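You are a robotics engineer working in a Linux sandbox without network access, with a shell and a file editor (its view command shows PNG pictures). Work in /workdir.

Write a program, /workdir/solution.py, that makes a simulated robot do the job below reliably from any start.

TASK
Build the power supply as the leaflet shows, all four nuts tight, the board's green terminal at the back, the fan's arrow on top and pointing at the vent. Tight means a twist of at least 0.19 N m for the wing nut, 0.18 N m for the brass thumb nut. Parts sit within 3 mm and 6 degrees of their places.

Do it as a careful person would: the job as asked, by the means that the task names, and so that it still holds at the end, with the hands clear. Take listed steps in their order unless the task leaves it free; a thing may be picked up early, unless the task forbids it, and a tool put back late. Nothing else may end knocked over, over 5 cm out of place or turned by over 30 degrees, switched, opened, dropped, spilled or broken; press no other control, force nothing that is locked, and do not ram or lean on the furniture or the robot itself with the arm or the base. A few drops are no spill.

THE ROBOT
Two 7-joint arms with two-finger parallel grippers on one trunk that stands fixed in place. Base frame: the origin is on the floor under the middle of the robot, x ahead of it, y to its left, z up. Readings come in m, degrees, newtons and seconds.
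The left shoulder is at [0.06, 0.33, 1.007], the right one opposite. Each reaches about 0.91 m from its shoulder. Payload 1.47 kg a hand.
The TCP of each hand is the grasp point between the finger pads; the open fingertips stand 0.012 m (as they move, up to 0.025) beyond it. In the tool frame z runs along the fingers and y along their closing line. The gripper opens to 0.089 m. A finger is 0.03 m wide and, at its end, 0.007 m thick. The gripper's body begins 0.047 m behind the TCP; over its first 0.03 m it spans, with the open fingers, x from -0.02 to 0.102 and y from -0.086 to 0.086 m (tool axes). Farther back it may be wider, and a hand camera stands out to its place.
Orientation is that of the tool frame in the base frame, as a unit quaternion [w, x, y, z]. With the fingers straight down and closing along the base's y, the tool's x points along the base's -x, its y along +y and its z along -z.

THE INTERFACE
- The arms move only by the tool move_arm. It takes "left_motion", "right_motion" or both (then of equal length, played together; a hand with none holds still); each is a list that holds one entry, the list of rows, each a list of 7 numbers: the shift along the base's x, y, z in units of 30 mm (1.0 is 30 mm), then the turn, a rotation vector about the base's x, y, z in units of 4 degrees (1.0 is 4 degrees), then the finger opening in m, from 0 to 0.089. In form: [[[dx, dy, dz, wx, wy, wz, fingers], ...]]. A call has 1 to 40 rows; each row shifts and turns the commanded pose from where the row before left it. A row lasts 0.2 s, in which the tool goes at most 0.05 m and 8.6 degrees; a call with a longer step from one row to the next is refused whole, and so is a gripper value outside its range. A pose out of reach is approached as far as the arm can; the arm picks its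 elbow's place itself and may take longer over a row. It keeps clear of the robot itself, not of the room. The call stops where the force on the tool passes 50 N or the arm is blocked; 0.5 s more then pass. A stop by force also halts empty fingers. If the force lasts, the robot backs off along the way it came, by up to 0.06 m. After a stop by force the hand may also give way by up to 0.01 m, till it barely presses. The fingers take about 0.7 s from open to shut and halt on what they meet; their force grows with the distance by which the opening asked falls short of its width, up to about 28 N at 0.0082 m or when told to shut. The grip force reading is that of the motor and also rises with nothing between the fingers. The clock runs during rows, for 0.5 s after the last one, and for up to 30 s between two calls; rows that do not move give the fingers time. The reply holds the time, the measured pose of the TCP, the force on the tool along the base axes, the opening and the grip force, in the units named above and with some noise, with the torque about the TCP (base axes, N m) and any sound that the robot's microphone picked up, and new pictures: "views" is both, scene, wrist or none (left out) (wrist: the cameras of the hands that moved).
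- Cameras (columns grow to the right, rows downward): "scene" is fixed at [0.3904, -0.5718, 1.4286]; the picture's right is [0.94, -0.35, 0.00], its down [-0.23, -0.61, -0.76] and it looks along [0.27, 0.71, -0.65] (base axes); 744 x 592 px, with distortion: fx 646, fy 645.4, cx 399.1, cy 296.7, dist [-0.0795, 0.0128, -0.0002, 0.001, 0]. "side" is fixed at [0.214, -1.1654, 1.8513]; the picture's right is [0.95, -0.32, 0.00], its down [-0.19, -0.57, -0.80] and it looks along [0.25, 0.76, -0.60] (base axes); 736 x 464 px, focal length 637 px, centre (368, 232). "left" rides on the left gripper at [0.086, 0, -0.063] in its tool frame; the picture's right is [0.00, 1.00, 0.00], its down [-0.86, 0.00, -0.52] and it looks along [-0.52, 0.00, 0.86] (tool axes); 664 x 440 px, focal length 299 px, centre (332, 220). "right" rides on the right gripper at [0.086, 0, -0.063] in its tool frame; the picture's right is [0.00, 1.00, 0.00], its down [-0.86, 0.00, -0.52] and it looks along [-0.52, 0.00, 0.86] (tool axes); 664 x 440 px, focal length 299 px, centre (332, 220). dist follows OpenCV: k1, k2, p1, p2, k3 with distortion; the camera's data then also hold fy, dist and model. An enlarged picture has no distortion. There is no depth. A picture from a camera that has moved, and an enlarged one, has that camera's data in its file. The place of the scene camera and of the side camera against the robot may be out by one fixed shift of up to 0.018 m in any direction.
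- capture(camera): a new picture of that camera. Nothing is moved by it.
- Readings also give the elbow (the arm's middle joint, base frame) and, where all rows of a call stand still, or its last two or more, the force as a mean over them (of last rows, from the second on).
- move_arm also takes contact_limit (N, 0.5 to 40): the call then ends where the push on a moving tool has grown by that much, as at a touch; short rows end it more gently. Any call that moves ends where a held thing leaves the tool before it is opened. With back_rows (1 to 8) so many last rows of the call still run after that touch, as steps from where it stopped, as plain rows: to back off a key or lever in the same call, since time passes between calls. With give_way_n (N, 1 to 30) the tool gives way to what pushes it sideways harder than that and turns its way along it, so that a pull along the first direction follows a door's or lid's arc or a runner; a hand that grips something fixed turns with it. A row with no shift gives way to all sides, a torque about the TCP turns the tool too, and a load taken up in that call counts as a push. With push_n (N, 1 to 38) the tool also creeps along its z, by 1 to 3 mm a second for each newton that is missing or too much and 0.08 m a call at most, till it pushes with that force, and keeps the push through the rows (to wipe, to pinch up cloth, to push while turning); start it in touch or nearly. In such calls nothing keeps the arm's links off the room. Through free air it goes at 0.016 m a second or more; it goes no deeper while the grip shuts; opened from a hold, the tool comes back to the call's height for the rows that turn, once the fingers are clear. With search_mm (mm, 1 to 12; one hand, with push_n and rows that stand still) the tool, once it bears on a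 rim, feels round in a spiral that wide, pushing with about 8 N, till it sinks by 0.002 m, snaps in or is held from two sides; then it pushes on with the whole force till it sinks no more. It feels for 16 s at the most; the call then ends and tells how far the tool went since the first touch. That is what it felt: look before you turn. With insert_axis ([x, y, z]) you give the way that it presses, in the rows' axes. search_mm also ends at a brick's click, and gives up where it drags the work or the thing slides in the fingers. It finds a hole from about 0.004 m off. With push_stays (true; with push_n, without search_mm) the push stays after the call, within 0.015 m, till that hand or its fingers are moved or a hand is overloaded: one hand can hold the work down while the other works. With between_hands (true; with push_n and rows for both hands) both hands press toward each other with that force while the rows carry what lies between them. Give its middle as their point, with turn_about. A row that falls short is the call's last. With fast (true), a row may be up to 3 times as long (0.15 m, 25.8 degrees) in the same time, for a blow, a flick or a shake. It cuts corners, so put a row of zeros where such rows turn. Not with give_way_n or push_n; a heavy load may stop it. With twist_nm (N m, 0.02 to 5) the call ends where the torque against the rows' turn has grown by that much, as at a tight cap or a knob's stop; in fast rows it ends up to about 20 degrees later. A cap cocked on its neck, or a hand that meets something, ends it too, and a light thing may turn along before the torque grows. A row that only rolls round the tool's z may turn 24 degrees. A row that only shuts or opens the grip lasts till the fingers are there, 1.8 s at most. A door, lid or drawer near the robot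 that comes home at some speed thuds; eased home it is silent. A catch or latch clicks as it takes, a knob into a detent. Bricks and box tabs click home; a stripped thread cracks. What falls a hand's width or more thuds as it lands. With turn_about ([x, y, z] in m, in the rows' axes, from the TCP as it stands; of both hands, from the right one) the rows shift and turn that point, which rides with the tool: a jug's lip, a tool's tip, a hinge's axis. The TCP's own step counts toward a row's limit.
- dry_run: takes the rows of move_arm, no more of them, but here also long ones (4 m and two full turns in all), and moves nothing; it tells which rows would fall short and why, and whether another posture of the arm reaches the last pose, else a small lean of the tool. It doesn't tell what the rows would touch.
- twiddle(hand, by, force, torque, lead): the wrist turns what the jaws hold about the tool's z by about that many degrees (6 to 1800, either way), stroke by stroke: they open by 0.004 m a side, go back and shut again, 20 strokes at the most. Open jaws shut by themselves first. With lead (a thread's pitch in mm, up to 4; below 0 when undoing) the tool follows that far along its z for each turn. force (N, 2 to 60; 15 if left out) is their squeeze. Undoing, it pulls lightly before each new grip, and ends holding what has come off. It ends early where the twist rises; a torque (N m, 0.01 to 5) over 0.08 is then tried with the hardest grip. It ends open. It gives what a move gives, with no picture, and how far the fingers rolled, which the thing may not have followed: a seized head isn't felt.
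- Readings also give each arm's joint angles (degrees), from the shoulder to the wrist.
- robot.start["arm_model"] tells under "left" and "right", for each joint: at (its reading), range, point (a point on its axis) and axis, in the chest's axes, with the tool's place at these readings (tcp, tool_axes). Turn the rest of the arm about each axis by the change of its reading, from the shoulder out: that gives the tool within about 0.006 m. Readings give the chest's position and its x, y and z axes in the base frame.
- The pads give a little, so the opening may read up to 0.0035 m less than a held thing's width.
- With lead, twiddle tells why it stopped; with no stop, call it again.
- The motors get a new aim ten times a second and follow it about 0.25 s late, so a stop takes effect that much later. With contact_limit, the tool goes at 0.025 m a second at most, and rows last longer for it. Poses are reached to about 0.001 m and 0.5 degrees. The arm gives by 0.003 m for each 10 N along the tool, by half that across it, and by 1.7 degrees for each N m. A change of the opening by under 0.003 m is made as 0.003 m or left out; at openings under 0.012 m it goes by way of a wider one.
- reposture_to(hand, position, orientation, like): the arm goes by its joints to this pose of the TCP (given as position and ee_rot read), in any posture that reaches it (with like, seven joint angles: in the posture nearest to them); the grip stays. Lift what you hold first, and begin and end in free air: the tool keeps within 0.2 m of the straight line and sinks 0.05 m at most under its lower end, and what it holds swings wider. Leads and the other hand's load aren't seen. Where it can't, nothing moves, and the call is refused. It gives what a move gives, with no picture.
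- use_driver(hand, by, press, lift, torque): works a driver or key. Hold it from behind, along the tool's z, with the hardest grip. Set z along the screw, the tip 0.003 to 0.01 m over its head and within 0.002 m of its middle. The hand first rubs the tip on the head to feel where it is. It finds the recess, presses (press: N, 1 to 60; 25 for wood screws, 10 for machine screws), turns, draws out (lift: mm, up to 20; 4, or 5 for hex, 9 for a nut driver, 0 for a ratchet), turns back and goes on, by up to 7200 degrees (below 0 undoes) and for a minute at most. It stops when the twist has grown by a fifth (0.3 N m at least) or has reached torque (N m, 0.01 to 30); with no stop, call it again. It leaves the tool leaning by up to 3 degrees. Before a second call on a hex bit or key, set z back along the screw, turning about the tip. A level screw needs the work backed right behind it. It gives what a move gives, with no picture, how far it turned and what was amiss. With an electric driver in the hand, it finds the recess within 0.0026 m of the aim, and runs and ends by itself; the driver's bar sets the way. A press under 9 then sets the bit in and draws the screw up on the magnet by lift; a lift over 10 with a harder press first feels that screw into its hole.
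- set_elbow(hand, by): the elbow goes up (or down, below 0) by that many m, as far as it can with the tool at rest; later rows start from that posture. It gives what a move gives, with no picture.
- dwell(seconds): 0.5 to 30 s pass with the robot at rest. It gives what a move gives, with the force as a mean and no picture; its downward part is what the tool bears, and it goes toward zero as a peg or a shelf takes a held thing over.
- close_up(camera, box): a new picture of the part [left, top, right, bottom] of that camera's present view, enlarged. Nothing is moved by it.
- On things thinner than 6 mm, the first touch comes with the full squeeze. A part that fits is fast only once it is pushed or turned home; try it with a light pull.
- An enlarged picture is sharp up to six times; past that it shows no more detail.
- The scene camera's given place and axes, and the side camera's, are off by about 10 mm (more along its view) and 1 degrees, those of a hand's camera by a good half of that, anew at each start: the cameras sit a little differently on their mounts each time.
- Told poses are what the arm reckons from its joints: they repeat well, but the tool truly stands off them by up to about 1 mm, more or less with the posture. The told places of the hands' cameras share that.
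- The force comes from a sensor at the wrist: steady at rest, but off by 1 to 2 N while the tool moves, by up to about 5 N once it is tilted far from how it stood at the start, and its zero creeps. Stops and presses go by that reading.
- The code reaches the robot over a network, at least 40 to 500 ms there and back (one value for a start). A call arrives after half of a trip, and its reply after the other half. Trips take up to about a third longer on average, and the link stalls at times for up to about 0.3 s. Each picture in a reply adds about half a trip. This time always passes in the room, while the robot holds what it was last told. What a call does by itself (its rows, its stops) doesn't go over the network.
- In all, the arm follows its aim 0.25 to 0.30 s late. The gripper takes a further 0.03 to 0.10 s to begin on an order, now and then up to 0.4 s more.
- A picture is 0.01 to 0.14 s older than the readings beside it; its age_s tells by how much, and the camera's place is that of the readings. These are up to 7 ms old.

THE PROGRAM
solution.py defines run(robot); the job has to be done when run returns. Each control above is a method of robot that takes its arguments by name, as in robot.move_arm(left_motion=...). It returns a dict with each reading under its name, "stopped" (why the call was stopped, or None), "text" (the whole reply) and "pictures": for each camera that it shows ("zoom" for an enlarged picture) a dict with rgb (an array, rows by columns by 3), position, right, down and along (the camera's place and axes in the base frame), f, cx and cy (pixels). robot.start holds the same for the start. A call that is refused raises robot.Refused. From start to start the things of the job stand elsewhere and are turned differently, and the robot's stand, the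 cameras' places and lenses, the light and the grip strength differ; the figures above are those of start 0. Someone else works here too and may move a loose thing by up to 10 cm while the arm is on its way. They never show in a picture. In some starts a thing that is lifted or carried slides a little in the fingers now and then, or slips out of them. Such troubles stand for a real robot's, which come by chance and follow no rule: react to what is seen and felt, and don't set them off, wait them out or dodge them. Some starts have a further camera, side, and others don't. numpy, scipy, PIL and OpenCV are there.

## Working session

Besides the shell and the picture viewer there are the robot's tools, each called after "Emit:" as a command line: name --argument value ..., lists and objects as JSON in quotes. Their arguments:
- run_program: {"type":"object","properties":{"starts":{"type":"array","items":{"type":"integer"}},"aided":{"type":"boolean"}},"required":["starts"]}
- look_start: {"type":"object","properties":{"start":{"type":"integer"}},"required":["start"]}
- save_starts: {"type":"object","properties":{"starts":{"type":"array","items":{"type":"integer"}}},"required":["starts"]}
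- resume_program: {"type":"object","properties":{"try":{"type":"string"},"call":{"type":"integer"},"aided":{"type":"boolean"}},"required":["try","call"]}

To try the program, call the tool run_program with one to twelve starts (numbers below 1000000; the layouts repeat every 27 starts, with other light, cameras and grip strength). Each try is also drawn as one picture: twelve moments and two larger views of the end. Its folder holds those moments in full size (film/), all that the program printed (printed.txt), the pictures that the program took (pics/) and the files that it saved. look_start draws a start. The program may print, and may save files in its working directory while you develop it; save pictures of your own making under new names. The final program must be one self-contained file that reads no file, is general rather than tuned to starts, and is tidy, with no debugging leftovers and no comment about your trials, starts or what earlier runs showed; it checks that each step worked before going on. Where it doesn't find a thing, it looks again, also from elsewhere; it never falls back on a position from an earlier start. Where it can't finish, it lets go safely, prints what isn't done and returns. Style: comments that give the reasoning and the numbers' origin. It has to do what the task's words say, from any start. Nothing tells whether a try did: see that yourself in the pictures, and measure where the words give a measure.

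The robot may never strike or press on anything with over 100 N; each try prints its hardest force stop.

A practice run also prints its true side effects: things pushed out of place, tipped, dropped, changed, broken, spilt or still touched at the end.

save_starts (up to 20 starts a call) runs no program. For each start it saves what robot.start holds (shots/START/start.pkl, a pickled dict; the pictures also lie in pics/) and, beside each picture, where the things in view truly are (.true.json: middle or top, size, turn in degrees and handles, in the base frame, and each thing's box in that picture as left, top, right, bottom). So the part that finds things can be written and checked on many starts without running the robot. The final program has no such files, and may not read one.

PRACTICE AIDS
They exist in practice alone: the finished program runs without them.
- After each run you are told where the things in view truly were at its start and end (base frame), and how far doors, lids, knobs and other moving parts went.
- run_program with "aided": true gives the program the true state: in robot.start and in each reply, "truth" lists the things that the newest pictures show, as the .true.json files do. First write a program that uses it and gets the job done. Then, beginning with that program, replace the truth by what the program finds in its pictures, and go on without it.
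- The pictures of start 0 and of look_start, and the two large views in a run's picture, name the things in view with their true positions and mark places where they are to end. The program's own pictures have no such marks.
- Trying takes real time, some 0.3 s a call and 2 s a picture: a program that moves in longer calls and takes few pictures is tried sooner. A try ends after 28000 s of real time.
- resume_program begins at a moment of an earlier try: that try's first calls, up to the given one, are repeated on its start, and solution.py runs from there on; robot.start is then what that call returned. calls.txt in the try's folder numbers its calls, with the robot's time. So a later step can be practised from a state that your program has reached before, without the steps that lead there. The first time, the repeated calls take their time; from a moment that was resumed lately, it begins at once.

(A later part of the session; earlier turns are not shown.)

```bash
cd /workdir; cat src/d_arm.py src/e_kinds.py src/f_bench.py
```

```text
# ---------------------------------------------------------------------------
# The arms.
# ---------------------------------------------------------------------------

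DOWN = frame(turn=(180, 0, 0))  # fingers straight down, the camera on the +x side


class Trouble(Exception):
    """A step did not work; another look and another try may mend it."""


@contextlib.contextmanager
def attempt():
    """Reports a trouble and lets the work go on."""
    try:
        yield
    except Trouble as trouble:
        print(f'A setback: {trouble}.')
        log('TROUBLE', trouble)  #DEV


def aimed(heading, tilt):
    """The tool with its camera on the side of this azimuth, and its fingers tipped toward that side."""
    return frame(turn=(0, 0, heading)) @ frame(turn=(0, -tilt, 0)) @ DOWN


class Arm:
    """One arm with its hand and camera."""

    def __init__(self, robot, side):
        self.robot, self.side, self.reading = robot, side, robot.start
        model = robot.start['arm_model'][side]
        chest = np.eye(4)
        chest[:3, :3], chest[:3, 3] = np.transpose(robot.start['chest axes']), robot.start['chest position']
        self.zero, self.limits = np.array(model['at']), np.array(model['range'])
        self.pivots = 1000 * placed(chest, model['point'])
        self.axes = np.array(model['axis']) @ chest[:3, :3].T
        self.axes /= norm(self.axes, axis=1)[:, None]
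        self.zero_tool = frame(1000 * placed(chest, model['tcp']))
        self.zero_tool[:3, :3] = Rotation.from_matrix(chest[:3, :3] @ np.transpose(model['tool_axes'])).as_matrix()
        self.shoulder = self.pivots[0]
        self.aim, self.opening = self.pose, OPEN
        # The description allows the camera about 6 mm and 0.6 degrees of error on its mount.
        self.mount = Estimate(CAMERA_MOUNT, 6, 0.6)

    # Readings

    def read(self, name):
        return np.array(self.reading[f'{self.side}_{name}'])

    @property
    def pose(self):
        return frame(1000 * self.read('position'), Rotation.from_quat(np.roll(self.read('ee_rot'), -1)).as_rotvec(True))

    @property
    def width(self):
        return 1000 * float(self.read('gripper_width'))

    @property
    def twist(self):
        """The torque about the vertical, from its share along the tool, which the force's error doesn't spoil."""
        return self.read('torque') @ self.pose[:3, 2] / self.pose[2, 2]

    # Kinematics

    def chain(self, joints):
        """Tool poses, joint places and joint axes for a stack of joint angles."""
        motion = np.tile(np.eye(4), (len(joints), 1, 1))
        pivots, axes = [], []
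        for pivot, axis, angles in zip(self.pivots, self.axes, (joints - self.zero).T):
            pivots.append(motion[:, :3, :3] @ pivot + motion[:, :3, 3])
            axes.append(motion[:, :3, :3] @ axis)
            motion[:, :3, :3] = motion[:, :3, :3] @ Rotation.from_rotvec(np.outer(angles, axis), True).as_matrix()
            motion[:, :3, 3] = pivots[-1] - motion[:, :3, :3] @ pivot
        return motion @ self.zero_tool, np.stack(pivots, 1), np.stack(axes, 1)

    def solve(self, poses):
        """Joint angles with the elbow up for a stack of tool poses, and whether each is a sound posture."""
        joints = np.tile([0., 15, 0, 95, 0, 60, 0], (len(poses), 1))
        ahead = self.chain(joints[:1])[0][0, :3, 3] - self.shoulder
        wrists = poses[:, :3, 3] - 247 * poses[:, :3, 2] - self.shoulder
        joints[:, 0] = (azimuth(wrists) - azimuth(ahead)) * np.sign(self.axes[0, 2])
        tools, _, axes = self.chain(joints)
        have, want = tools[:, :3, 0], poses[:, :3, 0]
        joints[:, 6] = np.degrees(np.arctan2((np.cross(have, want) * axes[:, 6]).sum(1), (have * want).sum(1)))
        # The joints that swing the elbow aside are used sparingly.
        freedom = np.array([1, 1, 0.3, 1, 0.7, 1, 1])
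        for _ in range(30):
            tools, pivots, axes = self.chain(joints)
            miss = np.c_[poses[:, :3, 3] - tools[:, :3, 3], 250 * np.radians(turn_of(poses @ inv(tools)))]
            slopes = np.concatenate([np.cross(axes, tools[:, None, :3, 3] - pivots), 250 * axes], 2) * freedom[:, None]
            damping = (10 + 0.3 * (miss ** 2).sum(1))[:, None, None] * np.eye(6)
            step = slopes @ np.linalg.solve(slopes.transpose(0, 2, 1) @ slopes + damping, miss[..., None])
            joints = wrapped(joints + np.degrees(step[..., 0]) * freedom)
            joints[:, 3] = np.maximum(joints[:, 3], 28)
        # Straight moves let the elbow wander, which needs spare travel; a straight wrist would flip over.
        spare = np.minimum(joints - self.limits[:, 0], self.limits[:, 1] - joints)
        return joints, (norm(miss, axis=1) < 1) & (spare.min(1) > 15) & (joints[:, 5] > 12)

    def spare_reach(self, poses):
        """How much further the arm could stretch: 645 mm to a wrist that lies 247 mm back and 76 mm aside."""
        way = poses[..., :3, 3] - self.shoulder
        along = (way * poses[..., :3, 2]).sum(-1)
        aside = np.sqrt(np.maximum((way ** 2).sum(-1) - along ** 2, 0))
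        return 645 - np.hypot(along - 247, aside - 76)

    def bearing(self, points):
        return azimuth(points - self.shoulder)

    def lean_and_spin(self, poses):
        """The tool's lean from straight down (a rotation vector), and its camera's azimuth less the arm's."""
        pivot = np.cross(-Z, poses[..., :3, 2])
        lean = pivot * (angle_between(-Z, poses[..., :3, 2]) / (norm(pivot, axis=-1) + 1e-9))[..., None]
        side = Rotation.from_rotvec(-lean, degrees=True).apply(np.array(poses[..., :3, 0]))
        return lean, wrapped(azimuth(side) - self.bearing(poses[..., :3, 3]))

    def way(self, start, goal, step=45, turn=7.5):
        """Poses along the straight line, turning the way round that keeps the last joint off its stop."""
        ends = np.array([start, goal])
        leans, spins = self.lean_and_spin(ends)
        places = ends[:, :3, 3]
        headings = spins + self.bearing(places)
        angle = np.hypot(norm(leans[1] - leans[0]), headings[1] - headings[0])
        count = int(np.ceil(max(norm(places[1] - places[0]) / step, angle / turn, 1)))
        shares = [np.array([1 - i / count, i / count]) for i in range(1, count + 1)]
        return [frame(s @ places, s @ leans) @ aimed(s @ headings, 0) for s in shares]

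    # Controls

    def call(self, control, **arguments):
        try:
            self.reading = getattr(self.robot, control)(**arguments)
        except self.robot.Refused as refusal:
            self.aim = self.pose
            raise Trouble(f'a move was refused: {refusal}') from None
        trace(self, control, arguments)  #DEV
        if self.reading['stopped']:
            self.aim = self.pose
        return self.reading['stopped']

    def play(self, poses, openings=None, **limits):
        """Goes through the poses, a row each. Returns why it was stopped, or None."""
        openings = np.broadcast_to(self.opening if openings is None else openings, len(poses))
        for first in range(0, len(poses), 40):
            rows = []
            for pose, self.opening in zip(poses[first:first + 40], openings[first:]):
                shift, turn = pose[:3, 3] - self.aim[:3, 3], turn_of(pose @ inv(self.aim))
                rows.append([float(v) for v in (*shift / 30, *turn / 4, self.opening / 1000)])
                self.aim = pose.copy()
            if stopped := self.call('move_arm', **{f'{self.side}_motion': [rows]}, **limits):
                return stopped
        return None

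    def glide(self, goal, opening=None, step=45, rest=0, **limits):
        return self.play(self.way(self.aim, goal, step) + [goal] * rest, opening, **limits)

    def shift(self, by, **details):
        return self.glide(frame(by) @ self.aim, **details)

    def settle(self, goal):
        """Takes out what is left of the arm's error, which its readings show."""
        for _ in range(3):
            miss = goal[:3, 3] - self.pose[:3, 3]
            if not 0.5 < norm(miss) < 5:
                break
            self.aim = frame(-0.7 * miss) @ goal
            self.glide(goal, rest=1)

    def grip(self, opening):
        self.play([self.aim] * 2, opening)

    def swing(self, goal):
        """Goes by the joints, which also brings the elbow back up. Returns whether it got there."""
        like = self.solve(goal[None])[0][0]
        orientation = np.roll(Rotation.from_matrix(goal[:3, :3]).as_quat(), 1)
        try:
            stopped = self.call('reposture_to', hand=self.side, position=(goal[:3, 3] / 1000).tolist(),
                                orientation=orientation.tolist(), like=like.tolist())
        except Trouble:
            return False
        if not stopped:
            self.aim = goal.copy()
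        return not stopped

    def at(self, goal, within=3):
        return norm(self.pose[:3, 3] - goal[:3, 3]) < within and norm(turn_of(inv(goal) @ self.pose)) < 2

    def look(self, *targets, screens=()):
        """One picture for each target: None for the whole view, or (point, radius) for an enlarged one."""
        # The tool truly stands up to a millimetre off its reading, alike for all pictures from one place.
        slack = Estimate(np.eye(4), 0.5, 0.1)
        views = []
        for target in targets:
            if target is None:
                picture = self.robot.capture(camera=self.side)['pictures'][self.side]
            else:
                x, y, depth = placed(inv(self.pose @ self.mount.pose), target[0])
                size = np.array([332, 220])
                half = size * np.clip(299 * target[1] / depth / 220, 1 / 6, 1)
                centre = np.clip(size + 299 * np.array([x, y]) / depth, half, 2 * size - half)
                window = np.r_[centre - half, centre + half].round().astype(int).tolist()
                picture = self.robot.close_up(camera=self.side, box=window)['pictures']['zoom']
            # The picture tells the hand's turn more finely than the rounded quaternion does.
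            turn = Rotation.from_matrix(np.c_[picture['right'], picture['down'], picture['along']]).as_matrix()
            tool = self.pose
            tool[:3, :3] = turn @ CAMERA_MOUNT[:3, :3].T
            views.append(View(picture, tool, slack, self.mount, [(fingers(round(self.width)), tool), *screens]))
            views[-1].hand, views[-1].width = self.side, self.width  #DEV
        return views

    def vantage(self, target, distance, spin=0, tilts=(39, 30, 50, 20, 60)):
        """A pose within reach that shows the target just over the fingers; a tilt of 39 looks straight down."""
        sight = CAMERA_MOUNT @ frame(turn=(8, 0, 0))
        for back, tilt, turn in itertools.product((1, 1.3), tilts, (spin, spin / 2)):
            pose = aimed(self.bearing(target) + turn, tilt)
            pose = frame(target - placed(pose @ sight, (0, 0, distance * back))) @ pose
            if self.spare_reach(pose) > 10 and self.solve(pose[None])[1][0]:
                return pose
        return None


# ---------------------------------------------------------------------------
# The kinds of part: how they may lie and how they can be held.
# ---------------------------------------------------------------------------

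ALL_TURNS = np.array([frame(turn=(0, 0, yaw)) for yaw in range(0, 360, 15)])
GRIP = [('tool', float, (4, 4)), ('width', float), ('cost', float), ('firm', bool)]


def pinch(centre, width, patch, turn=(0, 0, 0), pitch=135, cost=0.0):
    """A firm place for the jaws: they close along its y and touch a patch of these half sizes along its x and z."""
    spots = box(np.linspace(-1, 1, 7) * patch[0], (0,), np.linspace(-1, 1, 7) * patch[1])
    return SimpleNamespace(pose=frame(centre, turn), width=width, pairs=spots[:, None], firm=True, cost=cost,
                           pitches=range(-pitch, pitch + 1, 15))


def loose_pinch(shape, attitude, pitches=range(-180, 180, 15)):
    """Where jaws that close along the attitude's y meet the shape; it may swivel there. None if it would slip out."""
    points = placed(inv(attitude), shape.points)
    low, high = points[:, 1].min(), points[:, 1].max()
    near, far = points[points[:, 1] < low + 0.25], points[points[:, 1] > high - 0.25]
    apart = norm((near[:, None] - far)[..., ::2], axis=-1)
    facing = apart.min(1) < apart.min() + 1
    pairs = np.stack([near, far[apart.argmin(1)]], axis=1)[facing]
    # The pads' friction is about 0.3, which holds two points that lie up to 17 degrees off the closing line.
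    skew = np.degrees(np.arctan2(apart.min(), high - low))
    if skew > 17 or high - low > OPEN - 8:
        return None
    centre = pairs.mean((0, 1))
    return SimpleNamespace(pose=attitude @ frame(centre), width=high - low, pairs=pairs - centre, firm=False,
                           cost=0.5 + (skew / 7) ** 2, pitches=pitches)


def grips_of(pinches, depths=(1, 2, 3, 4.5, 6.5, 9, 13), asides=(-9, 0, 9)):
    """The poses of the tool, in the part's frame, that put enough of a pinch between the pads, each with its cost."""
    grips = []
    for place in filter(None, pinches):
        tip = fingertip(place.width)
        shifts = box(asides, (0,), np.array(depths) - tip)
        for pitch in place.pitches:
            x, _, z = np.moveaxis(placed(inv(aimed(0, pitch)), place.pairs) - shifts[:, None, None], -1, 0)
            # The rubber is 29 mm wide and starts nearly a millimetre up the finger.
            inset = np.minimum(14.5 - abs(x), tip - 0.85 - z).min(-1)
            covered = (inset > (0 if place.firm else 0.9)).mean(-1)
            costs = place.cost + 2 * (1 - covered) + 1.5 / (0.7 + inset.mean(-1).clip(0)) + abs(shifts[:, 0]) / 50
            grips += [(place.pose @ aimed(0, pitch) @ frame(shifts[i]), place.width, costs[i], place.firm)
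                      for i in np.flatnonzero(covered > (0.35 if place.firm else 0.22))]
    return np.array(grips, GRIP).view(np.recarray)


class Kind:
    """What the parts of one sort share.

    fold: in how many turns about its axis it looks alike (0 for all). reversible: it also does so upside down.
    rests: the attitudes, as tilt and roll, in which it lies still on level ground. pedestal: how high it is laid out.
    lean: how far off upright it safely rights itself when let go. entry: how high over its seat it first meets its stud
    or guide. drop: from how high it may slide down by itself. thread: how far it has to be screwed down.
    key: the pinch by which it is screwed. sweep: how far each finger has to stand off that to pass round it.
    """

    def __init__(self, name, shape, fold, pinches, loose=(), rests=((0, 0),), pedestal=0, lean=0, drop=1,
                 entry=0, thread=0, key=None, sweep=0, reversible=False):
        self.name, self.shape, self.fold, self.rests, self.pedestal = name, shape, fold, rests, pedestal
        self.lean, self.drop, self.reversible = lean, drop, reversible
        self.entry, self.thread, self.sweep = entry, thread, sweep
        self.turns = ALL_TURNS[::24 // fold if fold else 1]
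< truncated lines 289-391 >
...ners in sorted(solids, key=lambda corners: corners[:, 2].max()):
            cv2.fillConvexPoly(self.maps[0], cv2.convexHull(self.cells(corners)), corners[:, 2].max())

    def cells(self, points):
        return (points @ self.into[:2, :3].T + self.into[:2, 3] + 0.5).astype(np.int32)

    def height(self, points, margin=0):
        """The greatest height within the margin of each point; with a margin below 0, the least."""
        if margin not in self.maps:
            reach = cv2.getStructuringElement(cv2.MORPH_ELLIPSE, (2 * abs(margin) + 1,) * 2)
            self.maps[margin] = (cv2.dilate if margin > 0 else cv2.erode)(self.maps[0], reach)
        cells = self.cells(points)
        return self.maps[margin][cells[..., 1].clip(0, 899), cells[..., 0].clip(0, 1399)]

    def intrusion(self, points, poses, margin):
        """How deep the points, carried by each pose, lie in the relief; below 0, how far they clear it."""
        world = points @ np.swapaxes(poses[..., :3, :3], -1, -2) + poses[..., None, :3, 3]
        return (self.height(world, margin) - world[..., 2]).max(-1)

    def gap(self, part):
        """How far the part floats over the ground (or lies in it, below 0), giving it the benefit of the doubt."""
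        low, high = (-self.intrusion(part.shape.points, part.pose, margin) - part.raised for margin in (2, -2))
        return max(low, 0) + min(high, 0)


def standing(shape, attitude, point):
    """The pose with this attitude that has the shape's middle over the point and its lowest corner level with it."""
    pose = attitude @ frame(-shape.middle)
    return frame(point - Z * placed(pose, shape.points)[:, 2].min()) @ pose


def read_arrow(fan):
    """Turns the fan's pose to suit the white arrow and label in its views. Returns whether no doubt is left."""
    arrow = box(range(-7, 8), range(-8, 9), (60,))
    arrow = arrow[abs(arrow[:, 1]) < np.where(arrow[:, 0] < 0.8, 3.2, 1.17 * (8 - arrow[:, 0]))]
    marks = [(arrow, box((-5, 5), (-18, -13, 13, 18), (60,)), Z),
             (box((10,), range(-6, 7, 2), range(24, 37, 2)), box((10,), (-24, 24), (6, 54)), X)]
    poses = [fan.pose @ roll @ frame(turn=yaw * Z) for roll in FAN_ROLLS for yaw in (0, 180)]
    votes = np.zeros(len(poses))
    for (i, pose), view, (white, black, normal) in itertools.product(enumerate(poses), fan.views, marks):
        if angle_between(pose[:3, :3] @ normal, view.camera[:3, 3] - placed(pose, white[0])) < 75:
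            light, dark = (view.colours(spots, fan.shape, pose).mean(-1) for spots in (white, black))
            if len(dark):
                # A mark is some three times as bright as the plastic beside it, whatever the light.
                votes[i] += np.clip(2 * np.log(light / np.median(dark)) - 1.1, -0.5, 0.5).sum()
    fan.prior = fan.pose = poses[votes.argmax()]
    fan.votes = votes  #DEV
    fan.certain = np.diff(np.sort(votes))[-1] > 12
    return fan.certain


def grip_seen(view, kind, expected):
    """The pose of a held part in the tool frame, as the picture shows it; None if it doesn't."""
    view = view.riding()
    # The jaws fix it along their closing line. It may have slid between them or, less likely, swung.
    starts = [frame((x, 0, z)) @ expected for z in (0, 4, 8, -4) for x in (0, -4, 4)]
    trials = [Part(kind, pose, (1.5, 0.4, 1), (1, 1.5, 1.5)) for pose in starts]
    trials += [Part(kind, turned_about((0, 0, 18), (0, swing, 0)) @ pose, (3, 0.5, 3), (4, 10, 4))
               for pose in starts[:4] for swing in (-25, -8, 8, 25)]
    for i, part in enumerate(trials):
        fit([part], [(part, view)], (3, 1.5, 0.8, 0.4))
        length = part.rate(view)
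        part.evidence = (part.share - 0.25 - 0.03 * (i > 0) - 0.06 * (i >= len(starts))) * length
    best = max((part for part in trials if part.share >= trials[0].share), key=lambda part: part.evidence)
    log('grip', kind.name, trials.index(best), best.share, trials[0].share, placed(best.pose, kind.shape.middle) - placed(expected, kind.shape.middle), turn_of(best.pose @ inv(expected)))  #DEV
    snap(view, [best], f'grip {best.share:.2f}')  #DEV
    return best.pose if best.share > 0.4 else None


class Bench:
    """What is known of the bench. Its frame is the one that the chassis had at first."""

    def __init__(self, chassis):
        self.chassis, self.pose, self.leaflet = chassis, chassis.pose, []
        self.loose, self.fitted, self.pedestals = [], [], []
        # The present step's mishaps: the kind and last place of each part gone from sight, and the failed pinches.
        self.lost, self.misses = [], []

    def point(self, x, y, z=0):
        return placed(self.pose, (x, y, z))

    def seat(self, spot):
        return self.chassis.pose @ frame(spot)

    def bodies(self, without=None):
        return [body for body in (self.chassis, *self.fitted, *self.loose) if body is not without]

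    def screens(self, without=None):
        return [(body.shape, body.pose) for body in self.bodies(without) + self.leaflet]

    def relief(self, bodies, fixtures=True):
        solids = [placed(self.pose, MAT), placed(self.chassis.pose, TRAY)]
        solids += [placed(body.pose, solid) for body in bodies for solid in body.shape.solids]
        if fixtures:
            # The sloping leaflet is mapped as a flight of steps.
            solids += self.pedestals + [placed(sheet.pose, box((-215, 215), (0.577 * z - 12, 300), (z,)))
                                        for sheet in self.leaflet for z in range(10, 270, 10)]
        return Relief(self.pose, solids)

    def follow_chassis(self, views):
        """Moves the chassis, with all that is fitted, to where these views (the first a wide one) show it.

        That takes out the arm's error in this posture, and the chassis also slides under a push of some 6 N.
        Returns the motion, or None if the views don't show the chassis.
        """
        known = self.chassis.pose
        level = frame((*known[:2, 3], FLOOR_Z), azimuth(known[:, 0]) * Z)

        def best_of(poses, reaches):
            trials = [Estimate(pose, (2, 2, 0.3), (0.04, 0.04, 0.3), CHASSIS) for pose in poses]
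            for trial in trials:
                fit([trial], [(trial, view) for view in views], reaches)
                trial.share = agreement(trial, views)[0]
            return max(trials, key=lambda trial: trial.share + 0.02 * (trial is trials[0]))

        # A wall's edges lie 3 mm apart and can be mistaken for each other, so start from all round.
        best = best_of([frame(shift) @ level for shift in ((0, 0, 0), *ring(2, 0, corners=4))], (2, 1.2, 0.7))
        if best.share < 0.6:
            slid = slide(CHASSIS, [level @ frame(turn=yaw * Z) for yaw in range(-21, 22, 3)], views[0], 110)
            best = best_of([best.pose] + [pose for _, pose in slid[:3]], (8, 4, 2, 1.2, 0.7))
        log('chassis', best.share, pv(inv(known) @ best.pose))  #DEV
        snap(views[0], [best], f'chassis {best.share:.2f}') if best.share < 0.7 else None  #DEV
        if best.share < 0.45:
            return None
        motion = best.pose @ inv(known)
        for body in (self.chassis, *self.fitted):
            body.pose = motion @ body.pose
        return motion

    def oddities(self, view, large):
        """A grid of points on the bench, and how much the colours round each suggest a large or a small part."""
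        grid = placed(self.pose, np.mgrid[-510:490:2, -243:230:2, :1].T[0])
        ground = self.relief([], fixtures=False).height(grid)
        grid[..., 2] = ground + 3
        pixels = view.project(grid)[0].astype(np.float32)
        colours = np.log(cv2.remap(cv2.GaussianBlur(np.float32(view.rgb), (3, 3), 0), pixels, None, 1) + 8)
        # Shadows change the shade much and the hue little.
        shade = colours.mean(-1, keepdims=True)
        looks = (colours - shade) / 0.25 + shade / 1.2
        clear = view.inside(pixels) & (cv2.remap(self.covered(view, large), pixels, None, cv2.INTER_NEAREST) == 0)
        usual = np.zeros_like(looks)
        for level in np.unique(ground[clear]):
            usual[ground == level] = np.median(looks[clear & (ground == level)], axis=0)
        if large:
            odd = np.clip(norm(looks - usual, axis=-1) - 0.5, 0, 1)
        else:
            # The mat's edges and lines run along the grid, so they blend in with their row or with their column.
            looks[~clear] = usual[~clear]
            near = [np.median([np.roll(looks, step, axis) for step in range(-20, 21, 4)], axis=0) for axis in (0, 1)]
            odd = np.clip(norm(looks - near, axis=-1).min(0) - 0.15, 0, 1)
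        return grid, cv2.GaussianBlur(odd * clear, (0, 0), 8 if large else 2.5)

    def covered(self, view, large):
        """The pixels taken up by the fingers and by things that are known; a pedestal may bear a large part."""
        mask = np.zeros(view.rgb.shape[:2], np.uint8)
        solids = [placed(pose, solid) for shape, pose in view.screens[:1] + self.screens() for solid in shape.solids]
        for corners in solids + self.pedestals * (not large):
            cv2.fillConvexPoly(mask, cv2.convexHull(view.project(corners)[0].clip(-9e3, 9e3).astype(np.int32)), 1)
        return cv2.dilate(mask, np.ones((9, 9)))

    @staticmethod
    def trials(view, point, kind, span, ground, anyhow):
        """The likeliest ways for a part of this kind to lie near the point: in one of its rests, or anyhow."""
        round_about = ring(kind.shape.radius + span / 2, 0)
        heights = ground.height(point + round_about)
        low, high = heights.min(), np.percentile(heights, 85)
        attitudes = kind.all_round(kind.rests, 15)
        # On level ground only its place and yaw are free; at a step it may also be tipped downhill.
        level = dict(shift=(4, 4, 0.5), turn=(0.7, 0.7, 15))
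        ways = [(z, raised, attitudes, level) for z in {low, high}
                for raised in {0, kind.pedestal if z < MAT_Z + 1 else 0}]
        if high > low:
            axis = np.cross((heights - heights.mean()) @ round_about, Z)
            tipped = [frame(turn=axis / norm(axis) * tip) @ attitude for tip in (17, 34) for attitude in attitudes]
            ways.append((low, 0, tipped, dict(foot=low)))
        if anyhow:
            # It may have landed on top of anything level nearby, or lean against it.
            across = np.arange(-1, 1, 7 / (kind.shape.radius + span)) * (kind.shape.radius + span)
            tops, counts = np.unique(ground.height(point + box(across, across, (0,))).round(), return_counts=True)
            ways = [(z, 0, attitudes, level) for z in tops[counts > 8]]
            foot = float(ground.height(point, -4))
            rests = itertools.product(range(18, 180, 18), range(0, 360 // (kind.fold or 360), 20))
            ways.append((foot, 0, kind.all_round(rests, 20), dict(foot=foot)))
        for z, raised, attitudes, traits in ways:
            spot = view.on_level(view.project(point)[0], z + raised + 3) - 3 * Z
            found = slide(kind.shape, [standing(kind.shape, attitude, spot) for attitude in attitudes], view, span)
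            yield from (Part(kind, pose, raised=raised, **traits) for _, pose in found[:min(2 + len(found) // 12, 40)])

    def recognise(self, view, point, kinds, span, guesses=(), anyhow=False):
        """The part, of one of these kinds, that best explains the picture near the point; None if none does."""
        ground = self.relief([self.chassis, *self.fitted], fixtures=False)
        trials = [*guesses] + [part for kind in kinds for part in self.trials(view, point, kind, span, ground, anyhow)]
        for count, reaches in ((None, (2.5, 1.2)), (5, (1.5, 0.8, 0.4))):
            trials = [part for part in trials
                      if not any(other.kind is part.kind and part.meets(other) for other in self.fitted)][:count]
            for part in trials:
                # One picture tells distance poorly, so move the part along its line of sight till it rests.
                ray = part.middle - view.camera[:3, 3]
                part.prior = part.pose = frame(ray / abs(ray[2]) * np.clip(ground.gap(part), -15, 15)) @ part.pose
                fit([part], [(part, view)], reaches)
                length = part.rate(view)
                # Chance confirms about a third of any outline; what is confirmed beyond that is evidence.
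                doubt = 0.33 + 0.02 * abs(ground.gap(part))
                # A disc's pressed rim looks just like the edge of one that lies lower, without a pedestal.
                doubt -= 0.1 * (part.kind is DISC and part.raised > 0)
                if part.foot is not None:
                    # A tipped pose can be bent to fit anything, so it has to do better and reach the lower ground.
                    doubt += 0.04 + 0.02 * abs(placed(part.pose, part.shape.points)[:, 2].min() - part.foot)
                part.evidence = (part.share - doubt) * length
            trials.sort(key=lambda part: -part.evidence)
        self.last_trials = trials  #DEV
        best = trials[0] if trials and trials[0].share > 0.5 else None
        # What is half hidden is easily taken for something else.
        if not best or view.shows(best.shape.points, best.shape, best.pose).mean() < 0.55:
            return None
        # A part that is seen just where it is known to lie needs less proof.
        needed = 0.7 if any(norm(guess.middle - best.middle) < 2 for guess in guesses) else 1.4
        return best if best.evidence > needed * best.shape.radius and weakest_agreement(best, view) > 0.44 else None

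    def add(self, part):
        """Notes a loose part, unless something better known is in that place. Returns whether it was noted."""
        rivals = [other for other in self.loose if part.meets(other)]
        if any(other.kind is not part.kind and other.evidence > part.evidence for other in rivals):
            return False
        self.loose = [other for other in self.loose if other not in rivals] + [part]
        if part.raised:
            # The pedestal stays behind as an obstacle. It is hidden under the part, so a little smaller.
            plate = placed(part.pose, part.shape.solids[0] * (0.8, 0.8, 0))
            self.pedestals = [other for other in self.pedestals if norm(other.mean(0) - plate.mean(0)) > 15]
            self.pedestals.append(np.vstack([plate, plate - part.raised * Z]))
        return True

    def forget(self, part):
        """Strikes a loose part off, noting where to look for it first."""
        self.loose.remove(part)
        self.lost.append((part.kind, part.middle))

    def missing(self, kind):
        """How many of the kit's parts of this kind are not accounted for."""
        return KIT[kind] - sum(part.kind is kind for part in self.loose + self.fitted)

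    def doubtful(self):
        """The loose parts whose outline may be a chance pattern, the worst first."""
        return sorted((part for part in self.loose if part.share < 0.76), key=lambda part: part.share)
```

```bash
cd /workdir; sed -n 62,157p src/e_kinds.py; sed -n 1,20p src/f_bench.py; cat src/g_plan.py
```

```text
    def __init__(self, name, shape, fold, pinches, loose=(), rests=((0, 0),), pedestal=0, lean=0, drop=1,
                 entry=0, thread=0, key=None, sweep=0, reversible=False):
        self.name, self.shape, self.fold, self.rests, self.pedestal = name, shape, fold, rests, pedestal
        self.lean, self.drop, self.reversible = lean, drop, reversible
        self.entry, self.thread, self.sweep = entry, thread, sweep
        self.turns = ALL_TURNS[::24 // fold if fold else 1]
        self.flip = turned_about(shape.middle, (0, 180, 0))
        self.grips = grips_of([*pinches, *(loose_pinch(shape, frame(turn=turn)) for turn in loose)])
        self.keys = grips_of([key], depths=(0.5, 2, 3.5, 5))

    def all_round(self, rests, step):
        """The attitudes of these rests that differ, a step of yaw apart."""
        return [frame(turn=(0, 0, yaw)) @ frame(turn=(0, tilt, 0)) @ frame(turn=(0, 0, roll)) for tilt, roll in rests
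                for yaw in range(0, 360 if tilt % 180 else 360 // (self.fold or 360), step)]

    def alike(self, pose):
        """The poses that cannot be told from this one; for a round part, one of them has its y level."""
        if not self.fold:
            pose = pose @ frame(turn=(0, 0, azimuth(pose[2])))
        poses = pose @ self.turns
        return np.vstack([poses, poses @ self.flip]) if self.reversible else poses


SPACER = Kind('spacer', washer_shape(7.05, 14, 3.5), 0, [pinch((0, 0, 7), 14, (0, 6.5))],
              rests=((0, 0), (90, 0)), lean=20, drop=12, entry=23, reversible=True)
THUMB_NUT = Kind('thumb nut', thumb_nut_shape(), 0, [pinch((0, 0, 9), 23.6, (0, 4.5), pitch=180)],
                 rests=((0, 0), (90, 0), (50, 0), (180, 0)), lean=15, entry=7, thread=6,
                 key=pinch((0, 0, 8), 23.6, (0, 4), pitch=45), sweep=4)
WING_NUT = Kind('wing nut', wing_nut_shape(), 2, [pinch((0, 0, 4), 14, (0, 3.5), (0, 0, 90), 60)],
                loose=[(0, 0, roll) for roll in (-16.3, 0, 16.3)],
                rests=((0, 0), (90, -16.3), (90, 16.3), (118, 0), (43, 90), (180, 0)), lean=25, entry=7, thread=6,
                key=pinch((0, 0, 15.5), 3, (11, 2), (0, 0, 90), 30), sweep=21)
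PAD = Kind('rubber pad', washer_shape(28, 3, 3.75), 0, [pinch((0, 0, 1.5), 56, (0, 1.3), pitch=45)],
           pedestal=11, drop=12, entry=44, reversible=True)
DISC = Kind('steel disc', washer_shape(24, 2, 3.75), 0, [pinch((0, 0, 1), 48, (0, 0.9), pitch=45)],
            pedestal=11, drop=5, entry=9, reversible=True)
# Upright fingers ride over a disc that lies on the ground. Tipped ones get at it with a corner of their rubber.
CORNER_GRIPS = [(frame(z * Z) @ aimed(0, tilt) @ frame((aside, 0, 0.85 - fingertip(48))), 48, 2 + z, True)
                for tilt, aside in ((-14, -12.5), (13, 12.5), (22, 12.5)) for z in (1, 2)]
DISC.grips = np.r_[DISC.grips[DISC.grips.cost < 2], np.array(CORNER_GRIPS, GRIP)].view(np.recarray)
TRANSFORMER = Kind('transformer', transformer_shape(), 0, [pinch((0, 0, 16), 60, (0, 9))],
                   rests=((0, 0), (90, 0)), lean=10, entry=41, reversible=True)
BOARD = Kind('board', board_shape(), 1,
             [pinch((0, y, 1), 70.2, (8, 0.9), (0, 0, yaw), 45, abs(y) / 25) for yaw in (-90, 90)
              for y in (-35, -18, 0, 18, 35)] +
             [pinch((0, 0, 24), 21.6, (12, 7), (0, 0, yaw), 60, 2) for yaw in (-90, 90)],
             pedestal=12, drop=3, entry=9)
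FAN_ROLLS = [turned_about((0, 0, 30), roll * X) for roll in range(0, 360, 90)]
FAN = Kind('fan', fan_shape(), 1,
           [pinch((0, 0, 48), 60, (8, 9), (0, 0, yaw), 180) for yaw in (0, 180)] +
           [pinch(placed(edge, (0, 0, 53)), 20, (12, 5), turn_of(edge @ frame(turn=yaw * Z)), 60, 0.5)
            for edge in FAN_ROLLS for yaw in (-90, 90)],
           loose=[(-90, 0, 0), (90, 0, 0)], rests=((0, 0), (-90, 0), (90, 0)), lean=8, drop=18, entry=35)
LARGE, SMALL = (PAD, DISC, TRANSFORMER, BOARD, FAN), (SPACER, THUMB_NUT, WING_NUT)

# The leaflet's steps, with the seats in the chassis frame. Their heights add up the parts beneath.
STEPS = [(SPACER, [(x, y, 0) for x, y, _ in THREADED_STUDS + PLAIN_STUDS]), (BOARD, [(58, 0, 14)]),
         (THUMB_NUT, [(x, y, 16) for x, y, _ in THREADED_STUDS]),
         *((kind, [(x, y, z) for x, y, _ in BOLTS])
           for kind, z in ((PAD, 0), (TRANSFORMER, 3), (DISC, 35), (WING_NUT, 37))),
         (FAN, [(127.5, 0, 0)])]
KIT = {kind: len(spots) for kind, spots in STEPS}


class Part(Estimate):
    """A part of the kit; raised is the height of its pedestal, foot the level it reaches down to when tipped."""

    def __init__(self, kind, pose, shift=3, turn=12, raised=0, foot=None):
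        super().__init__(pose, shift, turn, kind.shape)
        self.kind, self.raised, self.foot = kind, raised, foot
        # How well a picture confirms it, and whether it has already been moved to free mat.
        self.share, self.evidence, self.cleared = 0, 0, False
        # Only the fan needs several views to tell which way round it is.
        self.views, self.certain = [], True

    @property
    def middle(self):
        return placed(self.pose, self.shape.middle)

    def rate(self, view):
        """Notes the share of its edges that the picture confirms. Returns the length of those in sight."""
        self.share, length = agreement(self, [view])
        if self.kind is DISC:
            # The bare top of a transformer has much the same outline, but is twice as red.
            colours = view.colours(ring(17, 1), self.shape, self.pose)
            self.share *= np.sum(colours[:, 0] > 1.5 * colours[:, 1:].mean(1)) <= 0.4 * len(colours)
        return length

    def lies_like(self, other):
        """Whether the two poses differ by no more than two sightings of one part do."""
        turns = turn_of(inv(self.pose) @ other.kind.alike(other.pose))
        return norm(other.middle - self.middle) < 3 and norm(turns, axis=1).min() < 10

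    def meets(self, other):
        """Whether the two lie too close to be different things."""
        return norm(other.middle - self.middle) < 0.6 * max(other.shape.radius, self.shape.radius)


# ---------------------------------------------------------------------------
# The bench: what stands where, and finding parts on it.
# ---------------------------------------------------------------------------

class Relief:
    """The height of the bench and of the solids on it, mapped in the given frame, a millimetre to a cell."""

    def __init__(self, origin, solids):
        self.into = frame((700, 400, 0)) @ inv(origin)
        self.maps = {0: np.full((900, 1400), TABLE_Z, np.float32)}
        for corners in sorted(solids, key=lambda corners: corners[:, 2].max()):
            cv2.fillConvexPoly(self.maps[0], cv2.convexHull(self.cells(corners)), corners[:, 2].max())

    def cells(self, points):
        return (points @ self.into[:2, :3].T + self.into[:2, 3] + 0.5).astype(np.int32)

    def height(self, points, margin=0):
        """The greatest height within the margin of each point; with a margin below 0, the least."""


# ---------------------------------------------------------------------------
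# Planning: which arm takes a part how, and where it must be set down in between.
# ---------------------------------------------------------------------------

GAP = 5  # between each pad and the part while the fingers pass it
FIRST_TURN = 30  # by which a nut is started before the fingers leave it
OVERRUN = 30  # by which a stroke may go on to tighten a wing nut, which can't be taken anew at just any angle
SIGHT = np.array([-0.7, 0, 0.7])  # from the camera to the fingertips, in the tool frame


@functools.cache
def hand_points(width, opening):
    """Points round the space that the fingertips sweep as they shut, and points round the rest of the hand."""
    rim = [(x, 0) for x in np.linspace(-13.3, 13.3, 6)] + [(x, up) for x in (-15.8, 15.8) for up in range(3, 41, 6)]
    rib = [(0, 11)] + [(x, up) for x in (-7.8, 7.8) for up in range(11, 45, 6)]
    layers = [(rim, width, 0), (rib, opening, 14)]
    layers += [(rim, apart, 7) for apart in np.linspace(width, opening, 2 + int(opening - width) // 12)]
    tips = [(x, apart / 2 + out, fingertip(apart) - up) for outline, apart, out in layers for x, up in outline]
    rest = Shape(HAND.solids + fingers(opening).solids[3::4], step=20).points
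    return np.vstack([tips, np.multiply(tips, (1, -1, 1))]), rest[np.unique(rest // 14, True, axis=0)[1]]


def strain(arm, tools, looking=True):
    """How awkward each pose of the tool is; infinite if the arm cannot take it or its camera would see too little."""
    costs = np.full(len(tools), np.inf)
    tilt, slant = np.degrees(np.arccos(np.clip(-tools[:, 2, 2], -1, 1))), np.degrees(abs(tools[:, 2, 1]))
    oblique = np.degrees(np.arccos(-tools[:, 2, :3] @ SIGHT)) * looking
    spare = arm.spare_reach(tools)
    index = np.flatnonzero((tilt < 72) & (slant < 27) & (oblique < 66) & (spare > 12))
    if len(index):
        spin = arm.lean_and_spin(tools[index])[1]
        # Poses that differ by a few millimetres only are equally sound, so one stands in for them.
        _, first, twin = np.unique(tools[index, :3, :3].round(2), True, True, axis=0)
        sound = arm.solve(tools[index[first]])[1][twin.ravel()] & (abs(spin) < 155)
        total = ((tilt / 45) ** 2 + (slant / 15) ** 2 + (oblique / 55) ** 2 + 10 / spare)[index] + (spin / 150) ** 2
        costs[index[sound]] = total[sound]
    return costs


def lift_needed(relief, tools, width, opening, margin=1):
    """By how much each pose has to be raised to keep the fingertips just clear, and the hand well clear."""
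    tips, rest = hand_points(width, opening)
    return np.concatenate([np.maximum(relief.intrusion(tips, some, margin) + 0.2, relief.intrusion(rest, some, 10) + 4)
                           for some in np.array_split(tools, 1 + len(tools) // 500)])


class Stop:
    """Poses, all equally good, at which a part is taken or left; the tool may stay higher than that by give.

    spin: how far the hand has to be able to turn on from there. misses: poses of the tool that failed to take it.
    """

    def __init__(self, poses, relief, give=0.6, taking=False, final=False, cost=0.0, spin=0, gap=GAP, misses=()):
        self.poses, self.relief, self.give, self.gap = poses, relief, give, gap
        self.taking, self.final, self.cost, self.spin, self.misses = taking, final, cost, spin, misses

    def table(self, arm, grips):
        """The cost of each pose with each grip, and by how much the tool has to stay higher."""
        tools = (self.poses[:, None] @ grips.tool).reshape(-1, 4, 4)
        costs, lifts = strain(arm, tools, self.taking or self.final), np.zeros(len(tools))
        if self.taking and norm(arm.aim[:2, 3] - self.poses[0, :2, 3]) < 90:
            # A hand that already hovers here has had a close look, so stay with it and its attitude.
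            costs -= 1.5 * np.clip(1 - norm(turn_of(inv(arm.aim) @ tools), axis=1) / 40, 0, 1)
        if self.taking:
            # Only upright fingers bring their rubber down to the ground, where a loose pinch often lies.
            leaning = np.clip(abs(tools[:, 2, :2]) * (10, 30) - 1, 0, 5).sum(1)
            costs += np.tile(~grips.firm, len(self.poses)) * leaning
        for miss in self.misses:
            costs += 4 * (angle_between(miss[2, :3], tools[:, 2, :3]) < 7)
        widths = np.tile(np.ceil(grips.width), len(self.poses))
        for width in np.unique(widths[np.isfinite(costs)]):
            some, opening = np.flatnonzero(np.isfinite(costs) & (widths == width)), min(width + 2 * self.gap, OPEN)
            lifts[some] = lift_needed(self.relief, tools[some], width, opening)
            costs[some] += np.where(lifts[some] > self.give, np.inf, 0.15 * np.maximum(lifts[some] + 1, 0))
            # A near miss is allowed, but room to spare is better.
            some = some[lifts[some] <= self.give]
            wide = lift_needed(self.relief, tools[some], width, opening, 4)
            costs[some] += np.clip(wide - np.maximum(lifts[some], 0), 0, 6) / 4
        return costs.reshape(len(self.poses), -1), lifts.reshape(len(self.poses), -1).clip(0)

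    def best(self, arm, grips):
        """For each grip: its least cost here, and the part's pose that gives that cost."""
        costs, lifts = self.table(arm, grips)
        costs = np.max([np.roll(costs, i, axis=0) for i in range(1 + self.spin // 15)], axis=0)
        best, each = costs.argmin(0), np.arange(len(grips))
        poses = self.poses[best]
        poses[:, 2, 3] += lifts[best, each]
        return np.where(grips.firm | (not self.final), costs[best, each] + self.cost, np.inf), poses


def best_move(arms, grips, source, targets):
    """The cheapest way to take a part at the source and leave it at one of the targets."""
    best = SimpleNamespace(cost=np.inf)
    for arm in arms:
        costs, poses = source.best(arm, grips)
        costs += grips.cost
        for target in sorted(targets, key=lambda stop: stop.cost):
            index = np.flatnonzero(costs + target.cost < best.cost)
            index = index[np.argsort(costs[index])[:1200]]
            if len(index):
                totals, ends = target.best(arm, grips[index])
                totals += costs[index]
                if totals.min() < best.cost:
                    i, end = index[totals.argmin()], ends[totals.argmin()]
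                    best = SimpleNamespace(cost=totals.min(), arm=arm, grip=grips[[i]], tool=poses[i] @ grips.tool[i],
                                           gap=source.gap, target=target, end=end)
    return best


def free_spots(bench, relief, arms):
    """Up to three places on the mat with room round them, those within easy reach of both arms first."""
    spots = placed(bench.pose, box(range(-360, 361, 15), range(-170, 81, 15), (MAT_Z - FLOOR_Z,)))
    spots[:, 2] = MAT_Z
    columns, rows = relief.cells(spots).T
    room = cv2.distanceTransform(np.uint8(relief.maps[0] < MAT_Z + 2), cv2.DIST_L2, 3)[rows, columns]
    merit = np.minimum(room, 80) - 0.1 * np.max([norm(spots - arm.shoulder, axis=1) for arm in arms], axis=0)
    merit[room < 42] = -np.inf
    for _ in range(3):
        if np.isfinite(merit.max()):
            yield (spot := spots[merit.argmax()])
            merit[norm(spots - spot, axis=1) < 150] = -np.inf


def resting_stops(arms, kind, spot, relief, rests, onward):
    """The stops for leaving a part at the spot in one of these rests, each with the cost of going on from there."""
    for attitude in kind.all_round(rests, 30):
        taken = Stop(kind.alike(standing(kind.shape, attitude, spot)), relief, taking=True)
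        # Each further move is a further chance of a mishap.
        cost = best_move(arms, kind.grips, taken, onward).cost + 2
        # Each way of letting go: toward where the part leans, by how much, from how high, and at what risk.
        ways = [(0, 0, 3, 0)]
        if attitude[2, 2] > 0.99 and kind.lean:
            for heading in (0, 180) if kind.fold else range(0, 360, 30):
                ways += [(heading, kind.lean, 3, kind.lean / 25), (heading, 1.4 * kind.lean, 7, 8)]
        for heading, lean, give, risk in ways * bool(np.isfinite(cost)):
            leaning = attitude @ frame(turn=heading * Z) @ frame(turn=(0, lean, 0)) @ frame(turn=-heading * Z)
            yield Stop(kind.alike(standing(kind.shape, leaning, spot)), relief, give, cost=cost + risk)


def plan_assembly(bench, arms, part, seat):
    """The next move that brings the part toward its seat, with the cost of the whole way."""
    kind, relief = part.kind, bench.relief(bench.bodies(without=part))
    source = Stop(kind.alike(part.pose), relief, taking=True, misses=bench.misses)
    goal = Stop(kind.alike(seat), relief, kind.drop, final=True)
    if kind.thread:
        # A nut comes tight up to 45 degrees past the angle at which it was put on, so the hand must reach that too.
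        goal = Stop(seat @ frame(kind.thread * Z) @ ALL_TURNS, relief, 0, final=True, spin=FIRST_TURN + 15)
    best = best_move(arms, kind.grips, source, [goal] if part.certain else [])
    if best.cost < 9 or all(np.isinf(source.best(arm, kind.grips)[0]).all() for arm in arms):
        return best
    # Stand it up on the mat and take it anew. One that is far from upright has to lie on its side first.
    for spot in free_spots(bench, relief, arms):
        stops = list(resting_stops(arms, kind, spot, relief, kind.rests[:1], [goal]))
        best = min(best, best_move(arms, kind.grips, source, stops), key=lambda move: move.cost)
        if np.isinf(best.cost) and not kind.reversible and (part.pose[2, 2] < -0.4 or kind is FAN):
            stops = list(resting_stops(arms, kind, spot, relief, kind.rests[1:3], stops))
            best = best_move(arms, kind.grips, source, stops)
        if np.isfinite(best.cost):
            break
    return best


def plan_clearing(bench, arms, part):
    """A move that takes the part out of a tight place by any pinch at all, and leaves it as it lies on free mat."""
    relief, attitude = bench.relief(bench.bodies(without=part)), frame(turn=turn_of(part.pose))
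    closings = [inv(attitude) @ frame(turn=(0, 0, heading)) @ frame(turn=(slant, 0, 0))
                for heading in range(0, 360, 10) for slant in (-24, -12, 0, 12, 24)]
    grips = grips_of([loose_pinch(part.shape, closing, range(-15, 75, 10)) for closing in closings],
                     (-8, -4, -2, 0, 1, 2, 3, 4.5, 6.5, 9), (-15, -13, -11.5, -10, -7, 0, 7, 10, 12, 14))
    grips = np.concatenate([grips, part.kind.grips]).view(np.recarray)
    # If free mat has not helped, let it go atilt, so that it may come to lie in some other way.
    attitudes = ALL_TURNS[::2] @ attitude @ frame(turn=(0, 25 * part.cleared, 0))
    stops = [Stop(np.array([standing(part.shape, attitude, spot) for attitude in attitudes]), relief, 5, cost=rank)
             for rank, spot in enumerate(free_spots(bench, relief, arms))]
    # Failing a square pinch, the jaws come in askew and the part turns to suit them; failing that, barely open.
    askews = ([(0, 0, 0), (0, 5, 0), (0, -5, 0)], [(12, 5, 0), (-12, 5, 0), (0, 5, 12), (0, 5, -12)],
              [(22, 0, 0), (-22, 0, 0)])
    best = SimpleNamespace(cost=np.inf)
    for rank, (gap, skews) in enumerate(itertools.product((GAP, 1.5), askews)):
        source = Stop(part.pose[None], relief, taking=True, cost=rank, gap=gap, misses=bench.misses)
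        for skew in skews:
            askew = grips.copy()
            askew.tool = grips.tool @ turned_about((0, 0, 20), skew)
            best = min(best, best_move(arms, askew, source, stops), key=lambda move: move.cost)
        if best.cost < 14:
            break
    return best


def plan(bench, arms, part, seat):
    """The next move for this part: toward its seat, else out of a tight place, else a neighbour out of its way."""
    move = plan_assembly(bench, arms, part, seat)
    move.part = part
    near = [other for other in bench.loose if not other.raised and (other is part or not other.cleared)
            and norm(other.middle - part.middle) < other.shape.radius + part.shape.radius + 45]
    for other in sorted(near, key=lambda other: norm(other.middle - part.middle)):
        detour = 40 if other.cleared else 14
        if move.cost > detour + 12:
            clearing = plan_clearing(bench, arms, other)
            clearing.part, clearing.cost = other, clearing.cost + detour
            move = min(move, clearing, key=lambda move: move.cost)
    return move if np.isfinite(move.cost) else None


def plan_strokes(bench, arms, nut, seat, last):
    """The arm, the grip and the stretch of turn that suit best for screwing a nut down, or for the last stroke."""
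    kind, grips, best = nut.kind, nut.kind.keys, SimpleNamespace(cost=np.inf)
    poses = frame(seat[:3, 3], azimuth(nut.pose[:, 0]) * Z) @ inv(ALL_TURNS)
    stop = Stop(poses, bench.relief(bench.bodies(without=nut)), 0, gap=kind.sweep)
    # Short strokes take long, but far out the hand can only lean toward the nut from the arm's side.
    extras = {length: 400 / length for length in ((180, 90) if kind.fold else (240, 180, 120, 75, 45))}
    if kind.fold and last:
        # This one begins on the wings' faces, or failing that across their tips.
        extras[30] = np.tile(np.r_[-2, [np.inf] * 5, 2, [np.inf] * 5], 2)[:, None]
    for arm in arms:
        # The twist is read about the TCP, so that is best kept on the nut's axis.
        costs = stop.table(arm, grips)[0] + grips.cost + norm(grips.tool[:, :2, 3], axis=1) / 8
        for length, extra in extras.items():
            count = (length + OVERRUN * bool(kind.fold)) // 15 + 1
            means = np.mean([np.roll(costs, -i, axis=0) for i in range(count)], axis=0) + extra
            first, i = np.unravel_index(means.argmin(), means.shape)
            if means.min() < best.cost:
                best = SimpleNamespace(cost=means.min(), arm=arm, tool=poses[first] @ grips.tool[i], length=length,
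                                       angle=-15 * first % length, width=grips.width[i])
    return best if np.isfinite(best.cost) else None
```

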